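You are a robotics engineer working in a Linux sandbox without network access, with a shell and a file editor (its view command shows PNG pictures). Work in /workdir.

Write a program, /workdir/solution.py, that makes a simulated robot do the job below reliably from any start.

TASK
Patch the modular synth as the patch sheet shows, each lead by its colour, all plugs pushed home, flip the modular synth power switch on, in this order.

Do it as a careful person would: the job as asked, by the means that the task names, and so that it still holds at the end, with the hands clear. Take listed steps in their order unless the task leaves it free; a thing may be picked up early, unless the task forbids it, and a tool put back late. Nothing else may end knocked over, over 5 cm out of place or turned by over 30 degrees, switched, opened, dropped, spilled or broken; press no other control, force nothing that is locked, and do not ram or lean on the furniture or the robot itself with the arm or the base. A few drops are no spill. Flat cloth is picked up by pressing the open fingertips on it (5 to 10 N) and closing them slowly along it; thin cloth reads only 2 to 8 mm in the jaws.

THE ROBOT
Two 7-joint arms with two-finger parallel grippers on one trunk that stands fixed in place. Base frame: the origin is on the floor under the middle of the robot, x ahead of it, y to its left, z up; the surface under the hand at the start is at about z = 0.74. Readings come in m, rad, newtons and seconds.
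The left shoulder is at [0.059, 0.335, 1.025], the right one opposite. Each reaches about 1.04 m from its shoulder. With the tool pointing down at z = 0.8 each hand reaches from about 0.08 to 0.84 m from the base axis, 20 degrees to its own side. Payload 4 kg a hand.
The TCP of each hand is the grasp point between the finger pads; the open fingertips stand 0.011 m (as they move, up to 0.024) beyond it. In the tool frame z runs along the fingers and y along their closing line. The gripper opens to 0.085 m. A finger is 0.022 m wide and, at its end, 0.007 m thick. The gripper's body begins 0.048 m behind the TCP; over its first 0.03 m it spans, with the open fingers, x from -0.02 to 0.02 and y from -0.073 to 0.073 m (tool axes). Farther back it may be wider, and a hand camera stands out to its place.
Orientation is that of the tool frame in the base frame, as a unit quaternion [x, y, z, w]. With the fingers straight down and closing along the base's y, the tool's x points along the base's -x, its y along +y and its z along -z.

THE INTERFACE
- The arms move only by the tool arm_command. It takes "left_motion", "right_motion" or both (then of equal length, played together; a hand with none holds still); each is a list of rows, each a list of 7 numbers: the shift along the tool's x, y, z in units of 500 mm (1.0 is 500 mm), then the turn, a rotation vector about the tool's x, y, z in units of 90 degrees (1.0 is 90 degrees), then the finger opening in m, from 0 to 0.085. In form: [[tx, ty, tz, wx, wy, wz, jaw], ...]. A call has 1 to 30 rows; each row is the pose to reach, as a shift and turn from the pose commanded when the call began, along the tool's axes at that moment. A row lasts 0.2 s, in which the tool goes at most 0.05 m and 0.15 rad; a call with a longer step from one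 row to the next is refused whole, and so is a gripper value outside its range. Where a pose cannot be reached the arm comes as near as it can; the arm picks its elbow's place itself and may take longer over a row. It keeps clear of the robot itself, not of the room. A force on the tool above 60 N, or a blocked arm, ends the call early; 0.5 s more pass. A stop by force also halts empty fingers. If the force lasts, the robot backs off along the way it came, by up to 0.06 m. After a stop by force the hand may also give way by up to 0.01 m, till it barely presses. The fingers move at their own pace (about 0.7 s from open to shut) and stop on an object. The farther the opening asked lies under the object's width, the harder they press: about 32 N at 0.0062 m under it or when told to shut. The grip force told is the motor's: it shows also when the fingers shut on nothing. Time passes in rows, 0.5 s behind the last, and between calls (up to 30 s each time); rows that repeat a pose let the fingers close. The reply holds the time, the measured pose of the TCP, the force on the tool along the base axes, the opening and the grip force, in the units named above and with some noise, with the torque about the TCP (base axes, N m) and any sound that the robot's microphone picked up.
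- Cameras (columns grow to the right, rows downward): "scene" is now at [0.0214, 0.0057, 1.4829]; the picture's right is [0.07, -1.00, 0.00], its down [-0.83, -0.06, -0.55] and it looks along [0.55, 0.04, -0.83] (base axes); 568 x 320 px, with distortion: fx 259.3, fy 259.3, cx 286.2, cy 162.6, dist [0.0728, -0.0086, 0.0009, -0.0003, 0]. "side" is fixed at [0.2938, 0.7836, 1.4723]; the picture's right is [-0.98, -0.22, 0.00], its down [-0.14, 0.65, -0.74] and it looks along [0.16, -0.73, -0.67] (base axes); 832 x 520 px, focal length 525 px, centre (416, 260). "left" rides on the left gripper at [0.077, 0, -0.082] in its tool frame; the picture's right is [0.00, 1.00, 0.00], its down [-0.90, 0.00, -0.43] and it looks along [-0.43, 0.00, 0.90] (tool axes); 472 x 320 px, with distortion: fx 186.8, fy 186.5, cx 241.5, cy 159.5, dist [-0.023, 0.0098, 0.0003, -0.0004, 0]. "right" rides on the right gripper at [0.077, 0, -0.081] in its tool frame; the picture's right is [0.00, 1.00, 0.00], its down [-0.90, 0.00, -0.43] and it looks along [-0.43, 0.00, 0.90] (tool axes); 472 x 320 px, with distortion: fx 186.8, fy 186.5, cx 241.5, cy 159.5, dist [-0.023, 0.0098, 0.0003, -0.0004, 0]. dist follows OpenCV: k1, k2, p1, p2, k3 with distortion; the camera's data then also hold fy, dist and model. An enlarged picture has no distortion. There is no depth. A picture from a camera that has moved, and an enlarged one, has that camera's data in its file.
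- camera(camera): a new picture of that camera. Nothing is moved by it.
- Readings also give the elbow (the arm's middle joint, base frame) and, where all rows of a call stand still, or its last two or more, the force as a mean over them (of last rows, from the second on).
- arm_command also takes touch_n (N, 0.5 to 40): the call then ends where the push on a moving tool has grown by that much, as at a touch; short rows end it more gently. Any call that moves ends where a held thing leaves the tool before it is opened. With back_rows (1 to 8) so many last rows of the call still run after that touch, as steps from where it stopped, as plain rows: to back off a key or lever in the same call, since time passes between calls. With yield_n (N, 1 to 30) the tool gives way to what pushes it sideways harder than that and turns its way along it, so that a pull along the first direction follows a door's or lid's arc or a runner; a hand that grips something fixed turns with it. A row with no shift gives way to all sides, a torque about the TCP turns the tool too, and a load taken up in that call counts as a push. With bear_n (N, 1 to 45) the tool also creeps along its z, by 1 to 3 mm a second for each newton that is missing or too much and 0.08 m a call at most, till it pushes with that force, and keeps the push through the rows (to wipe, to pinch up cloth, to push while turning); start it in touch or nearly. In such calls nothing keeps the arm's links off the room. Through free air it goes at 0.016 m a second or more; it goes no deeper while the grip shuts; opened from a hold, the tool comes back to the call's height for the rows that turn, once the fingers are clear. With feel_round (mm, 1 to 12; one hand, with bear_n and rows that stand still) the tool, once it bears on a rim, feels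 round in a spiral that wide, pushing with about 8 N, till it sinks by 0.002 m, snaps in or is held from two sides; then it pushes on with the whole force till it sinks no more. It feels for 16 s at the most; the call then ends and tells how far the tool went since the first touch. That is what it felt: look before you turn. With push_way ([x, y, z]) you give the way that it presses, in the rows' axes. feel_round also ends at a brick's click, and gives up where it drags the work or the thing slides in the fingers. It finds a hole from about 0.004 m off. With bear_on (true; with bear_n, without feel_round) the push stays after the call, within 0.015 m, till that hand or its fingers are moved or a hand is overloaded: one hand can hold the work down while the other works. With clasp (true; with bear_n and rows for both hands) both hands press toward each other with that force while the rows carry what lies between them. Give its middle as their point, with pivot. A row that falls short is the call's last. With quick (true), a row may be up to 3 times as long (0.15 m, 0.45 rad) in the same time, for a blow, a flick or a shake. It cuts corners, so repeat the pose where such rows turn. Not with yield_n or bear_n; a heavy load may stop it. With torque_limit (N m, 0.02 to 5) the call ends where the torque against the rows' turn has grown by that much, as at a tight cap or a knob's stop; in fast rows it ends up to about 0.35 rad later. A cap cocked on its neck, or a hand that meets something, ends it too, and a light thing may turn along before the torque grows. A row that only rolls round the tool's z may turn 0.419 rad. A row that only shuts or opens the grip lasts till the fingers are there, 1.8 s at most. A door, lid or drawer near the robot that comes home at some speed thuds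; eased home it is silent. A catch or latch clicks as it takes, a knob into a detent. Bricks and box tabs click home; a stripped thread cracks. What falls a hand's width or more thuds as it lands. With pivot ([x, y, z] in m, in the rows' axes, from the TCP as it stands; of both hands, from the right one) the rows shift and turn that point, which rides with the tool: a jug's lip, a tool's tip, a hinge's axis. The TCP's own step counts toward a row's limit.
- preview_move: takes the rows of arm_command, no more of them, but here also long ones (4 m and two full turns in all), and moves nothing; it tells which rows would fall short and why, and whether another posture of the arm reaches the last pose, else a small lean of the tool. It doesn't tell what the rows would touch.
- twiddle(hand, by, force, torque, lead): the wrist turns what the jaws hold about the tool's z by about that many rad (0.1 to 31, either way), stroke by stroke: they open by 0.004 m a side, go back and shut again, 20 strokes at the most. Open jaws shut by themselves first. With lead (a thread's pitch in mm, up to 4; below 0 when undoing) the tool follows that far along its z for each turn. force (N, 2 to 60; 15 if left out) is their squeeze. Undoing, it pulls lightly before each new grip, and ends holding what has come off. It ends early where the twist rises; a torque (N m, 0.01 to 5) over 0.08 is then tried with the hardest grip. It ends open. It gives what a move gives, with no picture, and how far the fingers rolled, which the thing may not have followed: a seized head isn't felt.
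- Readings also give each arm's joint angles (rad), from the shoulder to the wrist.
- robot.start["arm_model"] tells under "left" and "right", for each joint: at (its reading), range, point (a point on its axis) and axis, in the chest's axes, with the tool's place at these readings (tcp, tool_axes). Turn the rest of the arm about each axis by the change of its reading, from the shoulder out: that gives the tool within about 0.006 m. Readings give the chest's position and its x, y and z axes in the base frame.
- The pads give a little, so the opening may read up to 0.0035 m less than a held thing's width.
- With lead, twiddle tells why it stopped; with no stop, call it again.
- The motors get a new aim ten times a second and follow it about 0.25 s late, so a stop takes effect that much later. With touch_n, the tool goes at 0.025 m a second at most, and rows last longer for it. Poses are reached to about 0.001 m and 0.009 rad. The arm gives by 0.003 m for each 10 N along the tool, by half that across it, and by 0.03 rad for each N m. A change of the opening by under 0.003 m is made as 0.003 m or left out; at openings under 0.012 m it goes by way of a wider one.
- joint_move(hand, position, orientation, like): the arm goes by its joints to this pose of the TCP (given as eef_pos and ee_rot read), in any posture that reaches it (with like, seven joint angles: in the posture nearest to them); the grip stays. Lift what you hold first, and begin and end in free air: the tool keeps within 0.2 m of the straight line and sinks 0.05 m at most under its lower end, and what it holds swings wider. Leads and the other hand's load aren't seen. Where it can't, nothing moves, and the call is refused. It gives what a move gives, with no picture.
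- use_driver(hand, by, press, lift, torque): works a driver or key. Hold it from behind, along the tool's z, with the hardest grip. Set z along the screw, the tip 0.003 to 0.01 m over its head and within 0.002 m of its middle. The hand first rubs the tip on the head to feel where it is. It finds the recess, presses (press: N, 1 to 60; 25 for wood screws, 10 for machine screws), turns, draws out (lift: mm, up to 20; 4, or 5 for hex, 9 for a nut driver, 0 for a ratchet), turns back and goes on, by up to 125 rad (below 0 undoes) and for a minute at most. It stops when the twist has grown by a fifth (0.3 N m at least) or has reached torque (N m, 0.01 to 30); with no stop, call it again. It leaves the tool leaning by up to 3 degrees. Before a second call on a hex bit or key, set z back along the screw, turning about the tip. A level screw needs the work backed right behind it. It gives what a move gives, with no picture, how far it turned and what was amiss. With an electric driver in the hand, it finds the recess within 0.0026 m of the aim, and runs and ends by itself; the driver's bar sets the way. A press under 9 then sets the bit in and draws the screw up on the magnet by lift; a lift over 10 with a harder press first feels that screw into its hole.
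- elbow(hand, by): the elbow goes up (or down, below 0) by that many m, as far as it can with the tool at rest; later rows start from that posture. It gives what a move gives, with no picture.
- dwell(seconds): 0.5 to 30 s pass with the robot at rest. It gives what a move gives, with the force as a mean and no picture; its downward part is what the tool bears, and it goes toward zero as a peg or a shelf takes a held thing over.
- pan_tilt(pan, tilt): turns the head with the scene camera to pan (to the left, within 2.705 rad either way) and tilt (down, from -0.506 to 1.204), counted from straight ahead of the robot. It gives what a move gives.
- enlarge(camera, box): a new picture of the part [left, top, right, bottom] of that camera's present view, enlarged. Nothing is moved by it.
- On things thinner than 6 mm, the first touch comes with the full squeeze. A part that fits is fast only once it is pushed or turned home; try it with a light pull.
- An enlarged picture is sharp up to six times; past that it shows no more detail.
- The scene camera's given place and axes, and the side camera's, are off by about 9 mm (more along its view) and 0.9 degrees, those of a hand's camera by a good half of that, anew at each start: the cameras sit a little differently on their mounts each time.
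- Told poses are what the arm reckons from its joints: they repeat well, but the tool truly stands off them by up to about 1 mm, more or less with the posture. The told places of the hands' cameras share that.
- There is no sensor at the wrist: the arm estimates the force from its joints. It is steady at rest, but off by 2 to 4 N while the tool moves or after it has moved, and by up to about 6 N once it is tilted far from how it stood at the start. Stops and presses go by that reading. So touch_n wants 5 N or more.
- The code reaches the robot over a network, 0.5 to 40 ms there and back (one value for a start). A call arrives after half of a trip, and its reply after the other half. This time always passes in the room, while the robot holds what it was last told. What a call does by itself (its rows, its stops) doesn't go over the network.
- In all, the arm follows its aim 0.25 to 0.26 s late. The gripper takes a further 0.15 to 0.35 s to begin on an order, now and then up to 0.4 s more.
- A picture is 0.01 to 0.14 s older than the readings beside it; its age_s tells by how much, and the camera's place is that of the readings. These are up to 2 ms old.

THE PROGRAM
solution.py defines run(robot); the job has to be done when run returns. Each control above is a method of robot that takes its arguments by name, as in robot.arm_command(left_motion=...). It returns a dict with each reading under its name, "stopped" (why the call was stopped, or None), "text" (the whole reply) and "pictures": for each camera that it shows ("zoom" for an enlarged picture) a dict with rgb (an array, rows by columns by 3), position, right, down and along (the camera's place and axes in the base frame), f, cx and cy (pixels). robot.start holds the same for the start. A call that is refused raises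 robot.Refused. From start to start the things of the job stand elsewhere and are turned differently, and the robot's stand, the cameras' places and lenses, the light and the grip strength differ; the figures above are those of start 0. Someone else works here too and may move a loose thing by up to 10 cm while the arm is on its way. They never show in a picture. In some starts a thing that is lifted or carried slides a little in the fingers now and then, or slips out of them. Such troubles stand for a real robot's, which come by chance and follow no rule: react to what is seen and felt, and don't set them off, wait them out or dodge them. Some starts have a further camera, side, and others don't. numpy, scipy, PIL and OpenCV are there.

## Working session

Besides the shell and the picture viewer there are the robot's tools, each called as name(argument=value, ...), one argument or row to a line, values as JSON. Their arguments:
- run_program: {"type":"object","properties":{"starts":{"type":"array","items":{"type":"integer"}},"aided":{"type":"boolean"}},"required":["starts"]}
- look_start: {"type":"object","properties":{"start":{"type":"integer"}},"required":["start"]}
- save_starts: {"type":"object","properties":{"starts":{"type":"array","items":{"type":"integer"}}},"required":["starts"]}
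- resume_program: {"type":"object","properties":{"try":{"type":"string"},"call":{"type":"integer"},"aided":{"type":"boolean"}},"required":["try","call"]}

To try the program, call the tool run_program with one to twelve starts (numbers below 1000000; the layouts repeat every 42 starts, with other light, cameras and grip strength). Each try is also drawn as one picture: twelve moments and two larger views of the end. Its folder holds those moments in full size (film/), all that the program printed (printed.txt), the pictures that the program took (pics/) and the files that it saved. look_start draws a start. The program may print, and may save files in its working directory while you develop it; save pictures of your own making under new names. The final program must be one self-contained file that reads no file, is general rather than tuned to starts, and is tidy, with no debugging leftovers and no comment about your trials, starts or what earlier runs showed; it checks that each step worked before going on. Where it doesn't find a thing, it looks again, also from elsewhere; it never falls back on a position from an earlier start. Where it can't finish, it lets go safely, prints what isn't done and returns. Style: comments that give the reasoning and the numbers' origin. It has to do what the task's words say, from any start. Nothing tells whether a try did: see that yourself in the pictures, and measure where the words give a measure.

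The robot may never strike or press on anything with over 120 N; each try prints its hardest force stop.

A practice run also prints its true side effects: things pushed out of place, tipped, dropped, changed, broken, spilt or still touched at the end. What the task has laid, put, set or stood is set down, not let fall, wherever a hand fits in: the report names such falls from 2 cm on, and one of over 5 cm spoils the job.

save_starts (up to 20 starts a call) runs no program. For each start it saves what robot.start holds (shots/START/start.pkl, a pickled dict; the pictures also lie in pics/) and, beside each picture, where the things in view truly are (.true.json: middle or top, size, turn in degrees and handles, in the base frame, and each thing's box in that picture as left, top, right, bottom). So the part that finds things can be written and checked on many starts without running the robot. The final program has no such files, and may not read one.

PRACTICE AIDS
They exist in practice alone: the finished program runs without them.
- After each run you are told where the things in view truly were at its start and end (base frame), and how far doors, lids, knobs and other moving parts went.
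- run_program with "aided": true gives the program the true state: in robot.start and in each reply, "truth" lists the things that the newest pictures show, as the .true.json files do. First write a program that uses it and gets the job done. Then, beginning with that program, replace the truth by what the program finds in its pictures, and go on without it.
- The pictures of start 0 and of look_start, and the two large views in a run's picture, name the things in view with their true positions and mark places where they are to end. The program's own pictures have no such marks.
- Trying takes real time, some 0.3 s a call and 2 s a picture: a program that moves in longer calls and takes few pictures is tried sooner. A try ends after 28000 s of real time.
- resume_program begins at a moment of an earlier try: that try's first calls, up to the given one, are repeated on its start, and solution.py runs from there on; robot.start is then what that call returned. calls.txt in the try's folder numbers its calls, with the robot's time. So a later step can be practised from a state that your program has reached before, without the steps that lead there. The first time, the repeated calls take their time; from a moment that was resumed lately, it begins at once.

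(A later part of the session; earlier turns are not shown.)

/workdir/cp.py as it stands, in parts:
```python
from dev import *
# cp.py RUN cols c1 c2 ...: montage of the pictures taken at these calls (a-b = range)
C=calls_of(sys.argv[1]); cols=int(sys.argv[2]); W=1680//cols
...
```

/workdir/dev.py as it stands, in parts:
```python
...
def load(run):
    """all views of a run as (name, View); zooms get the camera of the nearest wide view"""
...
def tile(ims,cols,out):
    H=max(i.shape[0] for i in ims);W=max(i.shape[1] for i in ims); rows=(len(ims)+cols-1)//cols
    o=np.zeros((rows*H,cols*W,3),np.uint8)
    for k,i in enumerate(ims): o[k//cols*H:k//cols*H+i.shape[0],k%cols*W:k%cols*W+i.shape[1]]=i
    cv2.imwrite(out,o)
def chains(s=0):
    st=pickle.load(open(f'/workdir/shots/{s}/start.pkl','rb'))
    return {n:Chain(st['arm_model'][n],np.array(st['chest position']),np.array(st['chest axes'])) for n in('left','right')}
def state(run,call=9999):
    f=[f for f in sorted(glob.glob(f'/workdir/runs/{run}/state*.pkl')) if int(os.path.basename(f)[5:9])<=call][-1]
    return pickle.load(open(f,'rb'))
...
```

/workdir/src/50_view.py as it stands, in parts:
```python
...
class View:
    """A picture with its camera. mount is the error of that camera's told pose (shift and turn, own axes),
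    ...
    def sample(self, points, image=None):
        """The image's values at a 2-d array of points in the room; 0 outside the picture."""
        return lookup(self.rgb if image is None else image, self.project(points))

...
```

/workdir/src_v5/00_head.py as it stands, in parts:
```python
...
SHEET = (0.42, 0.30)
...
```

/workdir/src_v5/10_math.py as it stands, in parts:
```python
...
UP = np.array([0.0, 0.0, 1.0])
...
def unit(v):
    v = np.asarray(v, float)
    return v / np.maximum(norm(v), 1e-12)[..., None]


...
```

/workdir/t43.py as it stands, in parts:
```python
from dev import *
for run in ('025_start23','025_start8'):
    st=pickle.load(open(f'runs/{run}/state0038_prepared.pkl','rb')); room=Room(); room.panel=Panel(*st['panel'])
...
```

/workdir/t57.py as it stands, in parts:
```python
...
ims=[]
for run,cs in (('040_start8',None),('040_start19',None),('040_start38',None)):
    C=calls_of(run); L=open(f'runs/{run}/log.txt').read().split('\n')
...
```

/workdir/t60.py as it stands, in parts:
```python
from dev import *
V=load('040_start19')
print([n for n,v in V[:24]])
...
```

```bash
cd /workdir; cat src/72_survey.py src/55_sheet.py; sed -n 1,75p src/60_plug.py; grep -n "^def \|^class \|    def " src/50_view.py src/60_plug.py
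```

```text
# ---------------------------------------------------------------- the survey

class Survey:
    """Finds the synth and the sheet and keeps track of them, calibrates the cameras and reads the sheet."""

    def __init__(self, job):
        self.job, self.eyes, self.room = job, job.eyes, job.room

    def zoom_on(self, camera, panel):
        return self.eyes.zoom(camera, panel.place(lattice(np.zeros(3), (0.17, 0.1, 0), 0.01)))

    def find_synth(self):
        """Roughly, with the head's camera; if it is not in sight, the head looks round the table."""
        panel = find_panel(self.eyes.look("scene"))
        for y in (0, 0.35, -0.35):
            panel = panel or find_panel(self.eyes.turn_head(np.array([0.55, y, TABLE_Z])))
        if not panel:
            raise Trouble("the synth is not to be seen")
        self.room.panel = panel
        # Aimed a little behind the panel, the head has the leads and the sheet in view too.
        self.room.sheet = find_sheet(self.eyes.turn_head(panel.place([0.05, 0.06, 0])), self.room)

    def calibrate(self):
        """The cameras sit some 6 mm and half a degree off their told places, and a jack forgives under 2 mm.
        Views of the panel from differently turned hands tell each camera's error from the panel's own place."""
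        views = []
        for hand in self.job.hands.values():
            taken = 0
            for u, heading, tilt, distance in ((0.0, -10, -15, 0.26), (-0.08, 45, -5, 0.23), (-0.05, -60, 15, 0.21),
                                               (-0.06, -90, 30, 0.21), (0.0, -35, -10, 0.22), (-0.05, 20, 15, 0.22)):
                axes = attitude(np.radians(heading) * hand.side, np.radians(tilt))
                try:
                    hand.fly_to([self.eyes.facing(hand, self.room.panel.place([u * hand.side, 0, 0]), axes, distance)])
                except Trouble:
                    continue
                views.append(self.eyes.look(hand.name))
                if len(views) == 1:
                    self.room.panel = find_panel(views[0], self.room.panel) or self.room.panel
                taken += 1
                if taken == 4:
                    break
            self.job.park(hand)
            if taken < 2:
                raise Trouble(f"the {hand.name} hand cannot look at the panel")
        hands = {name: np.zeros(6) for name in self.job.hands}
        # A wide search gets there from further off, a narrow one meets fewer false edges: the better fit counts.
        panel, mounts, agreed = max((fit_panel(views, self.room.panel, hands, (wide, 0.018, 0.012, 0.008, 0.004, 0.002))
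                                     for wide in (0.018, 0.025)), key=lambda fit: fit[2])
        for view in views:
            view.remount(mounts[view.camera])
        # The head's camera may be 30 mm off at the panel: begin from where it sees the stripes itself.
        scene = self.zoom_on("scene", self.room.panel)
        offset = panel.origin - (find_panel(self.eyes.lenses["scene"], panel) or panel).origin
        _, head, head_agreed = fit_panel([scene], panel, {"scene": np.r_[offset @ scene.R, 0, 0, 0]}, (0.02, 0.008, 0.004, 0.002), 1e-5)
        log("calibrated", panel.origin, panel.yaw, agreed, head_agreed, {k: v * 1e3 for k, v in {**mounts, **head}.items()})
        if min(agreed, head_agreed) < 0.7:
            raise Trouble("the cameras could not be calibrated")
        self.room.panel = panel
        self.eyes.mounts.update(mounts, **head)
        self.eyes.learn_whites(views + [scene], panel)

    def refit(self, views, panel):
        """Take the panel to be where the views show it, within 10 mm of the given one, if they show it well enough."""
        height = self.room.panel.origin[2]
        panel, _, agreed = fit_panel(views, Panel((*panel.origin[:2], height), panel.yaw), {}, (0.01, 0.005, 0.002), 0.005, lift_play=1e-4)
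        log("synth", [v.camera for v in views], (panel.origin - self.room.panel.origin) * 1e3, panel.yaw - self.room.panel.yaw, agreed)
        if agreed > 0.3:    # leads, fingers and their shadows hide up to half of the rims
            self.room.panel = panel
        return agreed > 0.3

    def follow_synth(self):
        """The synth stands loose: 7 N sideways slide it, and someone may move it."""
        if not self.refit([self.zoom_on("scene", self.room.panel)], self.room.panel):
            for camera in self.eyes.mounts:
                panel = find_panel(self.eyes.look(camera))
                if panel and self.refit([self.zoom_on(camera, panel)], panel):
                    break

    def zoom_on_sheet(self, camera, sheet):
        return self.eyes.zoom(camera, sheet[0] + on_sheet([-0.08, 1.08], [[-0.08], [1.08]]).reshape(-1, 3) @ sheet[1])

    def follow_sheet(self):
        """Its stand is loose too. A place that is further off than someone would move it is a false find."""
        sheet = find_sheet(self.eyes.look("scene"), self.room)
        sheet = fit_sheet(self.zoom_on_sheet("scene", sheet), sheet)
        log("sheet", (sheet[0] - self.room.sheet[0]) * 1e3, np.degrees(np.arcsin(np.cross(self.room.sheet[1][0], sheet[1][0])[2])))
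        if norm(sheet[0] - self.room.sheet[0]) < 0.15:
            self.room.sheet = sheet

    def register(self):
        """The hand cameras' errors as the arms now stand, found on the panel itself, so that the arms' own
        errors of about 1 mm drop out."""
        panel = self.room.panel
        views = [self.eyes.look(name) for name in self.job.hands if self.eyes.lens(name).shows(panel.place(plate_rims()[0])).mean() > 0.3]
        if not views or not self.refit(views, panel):
            raise Trouble("the synth is not where it was")
        mounts = dict(self.eyes.mounts)
        for view in views:
            _, fitted, agreed = fit_panel([view], self.room.panel, {view.camera: mounts[view.camera]}, (0.004, 0.002), 1e-6, 0.002)
            log("registered", view.camera, (fitted[view.camera] - mounts[view.camera]) * 1e3, agreed)
            mounts.update(fitted if agreed > 0.3 else {})
        return mounts

    def read_patch(self):
        """With the head's camera, and failing that with a hand's from near by."""
        for hand in (None, None, *self.job.hands.values()):
            self.room.sheet = find_sheet(self.eyes.look("scene"), self.room)
            foot, axes = self.room.sheet
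            if hand:
                tool = attitude(np.arctan2(-axes[2, 1], -axes[2, 0]), np.radians(25))
                hand.fly_to([self.eyes.facing(hand, foot + 0.14 * axes[1], tool, d) for d in (0.36, 0.32, 0.4)])
            view = self.zoom_on_sheet(hand.name if hand else "scene", self.room.sheet)
            sheet = fit_sheet(view, self.room.sheet)
            patch = read_sheet(view, sheet)
            if hand:
                self.job.park(hand)
            if patch:
                self.room.sheet = sheet
                return patch
        raise Trouble("the patch sheet could not be read")

    def lamp_lit(self):
        """Lit, the power lamp (4 mm) outshines the white plates; unlit it has under half their brightness."""
        panel = self.room.panel
        spots = panel.place(lattice(np.array([*LAMP, 0.002]), (0.006, 0.006, 0), 0.0005)).reshape(25, 25, 3)
        views = self.eyes.zooms(spots.reshape(-1, 3))
        shine = [cv2.erode(view.sample(spots)[..., 1], np.ones((5, 5), np.uint8)).max() / min(view.white[1], 235) for view in views]
        log("LAMP", [v.camera for v in views], shine)
        return max(shine, default=0) > 0.9


# ---------------------------------------------------------------- the patch sheet

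def sheet_axes(yaw, lean=SHEET_LEAN):
    """Along the sheet, up its face and out of its face."""
    along, up = level(yaw - np.pi / 2), np.cos(lean) * UP + np.sin(lean) * level(yaw)
    return np.array([along, up, np.cross(along, up)])


def on_sheet(across, up):
    """Sheet coordinates of shares of its width and height."""
    return np.stack(np.broadcast_arrays((np.asarray(across) - 0.5) * SHEET[0], np.asarray(up) * SHEET[1], 0.0), -1)


def sheet_rims(count):
    shares = np.linspace(0.06, 0.94, count)
    rims = [on_sheet(0, shares), on_sheet(1, shares), on_sheet(shares, 0), on_sheet(shares, 1)]
    return np.concatenate(rims), np.repeat([(-1, 0, 0), (1, 0, 0), (0, -1, 0), (0, 1, 0)], count, 0)


def find_sheet(view, room):
    """Rough place of the sheet: a pale oblong of its size that stands on the table and faces the robot."""
    pale = np.log(cv2.dilate(view.rgb.min(2), np.ones((2, 2), np.uint8)) + np.float32(12))
    pale = cv2.GaussianBlur(pale, (0, 0), 1.0)
    local, outwards = sheet_rims(7)
    u, v = np.meshgrid(np.arange(-0.45, 0.55, 0.012), np.arange(0.1, 0.55, 0.012))
    feet = room.panel.place(np.c_[u.ravel(), v.ravel(), np.full(u.size, SHEET_FOOT - PANEL_HEIGHT)])
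    best, found = -np.inf, None
    for yaw in room.panel.yaw + np.radians(np.arange(-32, 33, 4)):
        axes = sheet_axes(yaw)
        inside, outside = (view.sample(feet[:, None] + (local + d * outwards) @ axes, pale) for d in (-0.01, 0.014))
        score = (np.clip(inside - outside, -0.3, 0.5) + 0.3 * inside).mean(1)
        if score.max() > best:
            best, found = score.max(), (feet[score.argmax()], axes)
    return found


def fit_sheet(view, sheet):
    """Fit the sheet's place, yaw and lean to its rims."""
    local, outwards = sheet_rims(20)
    pale = view.rgb.min(2).astype(np.float32)
    first = x = np.r_[sheet[0], np.arctan2(sheet[1][0, 0], -sheet[1][0, 1]), SHEET_LEAN]

    def misses(x):
        rims = ((view.project(x[:3] + local @ sheet_axes(*x[3:])) - pixels) * normals).sum(1)
        return np.r_[softened(rims[slope > 2], max(1.0, reach * 200)), (x - first) / [0.05, 0.05, 0.0005, 0.2, 0.05]]

    for reach in (0.02, 0.008, 0.003):
        axes = sheet_axes(*x[3:])
        points = x[:3] + local @ axes
        pixels, normals = image_normals(view, points, np.cross(outwards @ axes, axes[2]), outwards @ axes)
        pixels, slope = falling_edges(pale, pixels, normals, max(2.0, reach * view.f[0] / view.depth(x[:3])))
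        x = least_squares(misses, x, x_scale=0.001, max_nfev=25).x
    return x[:3], sheet_axes(*x[3:])


def read_sheet(view, sheet):
    """{colour: its two jacks}, from the coloured discs (7 mm in radius) on the drawing's jacks.
    None unless each jack is plainly blank or coloured, and each colour turns up twice."""
    ring = np.array([0.0035 * level(a) for a in np.arange(8) * np.pi / 4] + [np.zeros(3)])
    jacks = [(c, r) for c in range(6) for r in range(3)]
    points = sheet[0] + np.array([on_sheet(SHEET_COLUMNS[c], SHEET_ROWS[r]) + ring for c, r in jacks]) @ sheet[1]
    if not view.shows(points).all():
        return None
    patch = {}
    for jack, tints in zip(jacks, view.tints(view.sample(points))):
        tint = np.median(tints, 0)
        if norm(tint) > 0.2:
            # Print is paler than the leads' plastic, so the hue alone decides.
            colour = max(COLOURS, key=lambda name: unit(COLOURS[name]) @ unit(tint))
            if np.median(norm(tints - tint)) > 0.12 or unit(COLOURS[colour]) @ unit(tint) < 0.95:
                return None
            patch.setdefault(colour, []).append(jack)
    return patch if patch and all(len(pair) == 2 for pair in patch.values()) else None


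# ---------------------------------------------------------------- plugs

class Plug(namedtuple("Plug", "foot axis")):
    """A plug's foot and the way its pin points."""

    def at(self, along):
        return self.foot + along * self.axis

    def to_room(self, pose):
        return Plug(pose.p + pose.R @ self.foot, pose.R @ self.axis)

    def to_tool(self, pose):
        return Plug((self.foot - pose.p) @ pose.R, self.axis @ pose.R)

    def surroundings(self, margin):
        return lattice(self.at(-BODY / 2), (margin,) * 3, margin)


# Spots round a plug as (along, aside, weight), in mm: its colour fills the body and runs on into the cable,
# but lies neither beside the body nor round the pin.
PLUG_SPOTS = np.array([(t, s, 1 / 12) for t in (-3, -11, -19, -27) for s in (-3.3, 0, 3.3)]
                      + [(t, s, -1 / 16) for t in (-3, -11, -19, -27) for s in (-9, 9)]
                      + [(t, s, -0.07) for t in (5, 11) for s in (-3.5, 0, 3.5)]
                      + [(-34, 0, 0.1), (-40, 0, 0.1), (-41, -6.5, -0.05), (-41, 6.5, -0.05)])
# Points of its outline as (along, aside, over), in m: the body's sides, the cable's sleeve, and the foot's rim,
# which bulges "over" the axis where the plug is seen aslant. The pin's sides come last.
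PLUG_RIMS = np.array([(t, side * r, over) for t, r, over in
                      [(t, PLUG_RADIUS, 0) for t in np.linspace(-0.002, 0.003 - BODY, 11)]
                      + [(-BODY - t, 0.0038 - 0.16 * t, 0) for t in (0.002, 0.0045, 0.007, 0.01)]
                      + [(0, s, np.sqrt(0.005 ** 2 - s * s)) for s in (0.0024, 0.0029, 0.0034, 0.0039)]
                      + [(t, PIN_RADIUS, 0) for t in (0.0035, 0.006, 0.0085, 0.011)] for side in (-1, 1)])
ON_PIN = PLUG_RIMS[:, 0] > 0


def plug_rims(view, plug, rims=PLUG_RIMS[~ON_PIN]):
    """Points on the outline of a plug (or of many) as this camera sees it, and the way out of the outline there."""
    foot, axis = plug.foot[..., None, :], plug.axis[..., None, :]
    aside = unit(np.cross(axis, foot - view.p))
    over = np.cross(axis, aside) * np.sign((axis * (foot - view.p)).sum(-1, keepdims=True))
    along, across, bulge = rims.T[..., None]
    return foot + along * axis + across * aside + bulge * over, np.where(bulge > 0, axis, np.sign(across) * aside)


class Clues:
    """What one view tells of plugs of one colour near a point. Strict about the colour where other leads' plugs
    could be taken for them; lenient where the place alone rules those out."""

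    def __init__(self, view, colour, near, strict):
        self.view, self.scale = view, view.scale(near)
        self.likeness = view.masks[colour] if strict else view.likeness(colour)
        # A facet (4.6 mm) that mirrors a lamp loses its colour: fill such gaps in.
        size = min(int(0.0055 * self.scale), 60) | 1
        self.filled = cv2.morphologyEx(self.likeness, cv2.MORPH_CLOSE, cv2.getStructuringElement(cv2.MORPH_ELLIPSE, (size, size)))
        self.filled[view.hidden > 0] = 0.4
        self.grain = view.grain(max(0.7, 0.0006 * self.scale))

    def hits(self, middles):
        return self.view.sample(middles[:, None], cv2.GaussianBlur(self.filled, (0, 0), 0.002 * self.scale))[:, 0]

    def colour_scores(self, plugs):
        """How well each plug matches the colours: above 1 for a clear one."""
        view, pixels = self.view, self.view.project(plugs.foot)
        # Over a plug's length the lens is as good as linear.
        along, aside = ((view.project(plugs.foot + 0.01 * way) - pixels)[:, None] / 10
                        for way in (-plugs.axis, unit(np.cross(plugs.axis, plugs.foot - view.p))))
        return lookup(self.filled, pixels[:, None] - PLUG_SPOTS[:, :1] * along + PLUG_SPOTS[:, 1:2] * aside) @ PLUG_SPOTS[:, 2]

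    def outline_scores(self, plugs):
        """How much of each plug's outline lies on an edge of the right direction, with the plug's colour inside
        the body and not inside the pin: over 0.4 for a clear one. What is hidden counts a little."""
        points, outwards = plug_rims(self.view, plugs, PLUG_RIMS)
        pixels, inside = self.view.project(points), self.view.project(points - 0.0015 * outwards)
        x, y = np.moveaxis(unit(pixels - inside), -1, 0)
        edge = np.maximum((lookup(self.grain, pixels) * np.stack([x * x - y * y, 2 * x * y], -1)).sum(-1), 0)
        colour, hidden = np.minimum(lookup(self.filled, inside) / 0.7, 1), lookup(self.view.hidden, pixels)
src/50_view.py:3:class View:
src/50_view.py:7:    def __init__(self, picture, camera, mount, white=(200, 200, 200)):
src/50_view.py:18:    def remount(self, mount):
src/50_view.py:21:    def depth(self, points):
src/50_view.py:24:    def project(self, points):
src/50_view.py:33:    def ray(self, pixels):
src/50_view.py:39:    def on_level(self, pixels, z):
src/50_view.py:43:    def shows(self, points, border=0):
src/50_view.py:47:    def sample(self, points, image=None):
src/50_view.py:51:    def tints(self, rgb):
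src/50_view.py:56:    def hide(self, corners):
src/50_view.py:61:    def smooth(self):
src/50_view.py:65:    def masks(self):
src/50_view.py:73:    def likeness(self, colour):
src/50_view.py:85:    def shades(self):
src/50_view.py:90:    def grain(self, blur):
src/50_view.py:97:    def scale(self, point):
src/50_view.py:102:def tint_distance(tints, tint):
src/50_view.py:108:def lookup(image, pixels, outside=0):
src/50_view.py:114:def falling_edges(image, pixels, normals, reach):
src/50_view.py:127:def softened(misses, slack):
src/50_view.py:132:def image_normals(view, points, tangents, outwards):
src/50_view.py:141:def find_panel(view, near=None):
src/50_view.py:165:def plate_rims():
src/50_view.py:174:def seen_rims(view, panel, reach):
src/50_view.py:189:def fit_panel(views, panel, mounts, reaches, panel_play=0.03, mount_play=0.012, lift_play=0.01):
src/50_view.py:196:    def unpack(x):
src/50_view.py:203:    def rim_misses(x):
src/60_plug.py:3:class Plug(namedtuple("Plug", "foot axis")):
src/60_plug.py:6:    def at(self, along):
src/60_plug.py:9:    def to_room(self, pose):
src/60_plug.py:12:    def to_tool(self, pose):
src/60_plug.py:15:    def surroundings(self, margin):
src/60_plug.py:35:def plug_rims(view, plug, rims=PLUG_RIMS[~ON_PIN]):
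src/60_plug.py:44:class Clues:
src/60_plug.py:48:    def __init__(self, view, colour, near, strict):
src/60_plug.py:57:    def hits(self, middles):
src/60_plug.py:60:    def colour_scores(self, plugs):
src/60_plug.py:68:    def outline_scores(self, plugs):
src/60_plug.py:78:    def rims(self, plug, reach):
src/60_plug.py:97:    def pin(self, plug):
src/60_plug.py:116:def fit_plug(clues, first, known):
src/60_plug.py:126:    def unpack(x):
src/60_plug.py:129:    def off(clue, points, pixels, normals):
src/60_plug.py:133:    def rim_misses(x):
src/60_plug.py:140:    def misses(x):
src/60_plug.py:155:def find_plugs(views, colour, middles, axes, known=lambda plug: [], count=1, like=None, strict=False):
src/60_plug.py:161:    def best_two(measure, of):
src/60_plug.py:164:    def apart_from(plugs, plug):
src/60_plug.py:167:    def judge(plugs):
src/60_plug.py:194:def flat_axes(step=10):
src/60_plug.py:198:def lattice(middle, half, step):
src/60_plug.py:204:def axes_round(axis, widest):
```

```bash
cd /workdir; export OMP_NUM_THREADS=1; cat > t65.py <<'E'
from dev import *
ims=[]
for s,run in((3,'040_start3'),(8,'040_start8'),(19,'040_start19'),(23,'025_start23'),(38,'040_start38')):
    st=pickle.load(open(f'shots/{s}/start.pkl','rb'))
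    try: sh=state(run,60); sheet=sh['sheet']; mount=sh['mounts']['scene']; P=sh['panel']
    except Exception as e: sh=state(run); sheet=sh['sheet']; mount=sh['mounts']['scene']; P=sh['panel']
    foot,axes=sheet; out=-axes[0]; front=unit(axes[2]*[1,1,0]); corner=foot+SHEET[0]/2*out-0.003*UP
    print(s,'corner',corner,'out',out,'panel',P)
    cam='side' if 0 else 'scene'
    v=View(st['pictures'][cam],cam,mount)
    a,b=np.meshgrid(np.arange(0.3,-0.3,-0.0008),np.arange(-0.2,0.25,0.0008))
    pts=corner+a[...,None]*out+b[...,None]*front
    im=np.ascontiguousarray(v.sample(pts).astype(np.uint8)[...,::-1])
    cv2.circle(im,(375,250),3,(0,255,0),-1); cv2.putText(im,str(s),(5,25),0,0.9,(0,0,255),2)
    ims.append(cv2.resize(im,None,fx=.74,fy=.74,interpolation=cv2.INTER_AREA))
tile(ims,3,'v/a.png')
E
python t65.py
```

```text
3 corner [0.8178 0.2137 0.7427] out [ 0.1382  0.9904 -0.    ] panel (array([ 0.4982, -0.0316,  0.8018]), np.float64(-0.0003195805595489251))
8 corner [0.7239 0.1044 0.7421] out [-0.2129  0.9771 -0.    ] panel (array([ 0.5118, -0.0321,  0.8013]), np.float64(-0.05804771572751176))
19 corner [ 0.6498 -0.0227  0.7421] out [-0.1773  0.9842 -0.    ] panel (array([ 0.3983, -0.0379,  0.801 ]), np.float64(0.015941136227853134))
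23 corner [0.7247 0.1796 0.7507] out [-0.0893  0.996  -0.    ] panel (array([0.5117, 0.0486, 0.8013]), np.float64(-0.06267951215438958))
38 corner [0.7055 0.3148 0.7443] out [-0.0742  0.9972 -0.    ] panel (array([0.4676, 0.1251, 0.8034]), np.float64(-0.008450983558771604))
```

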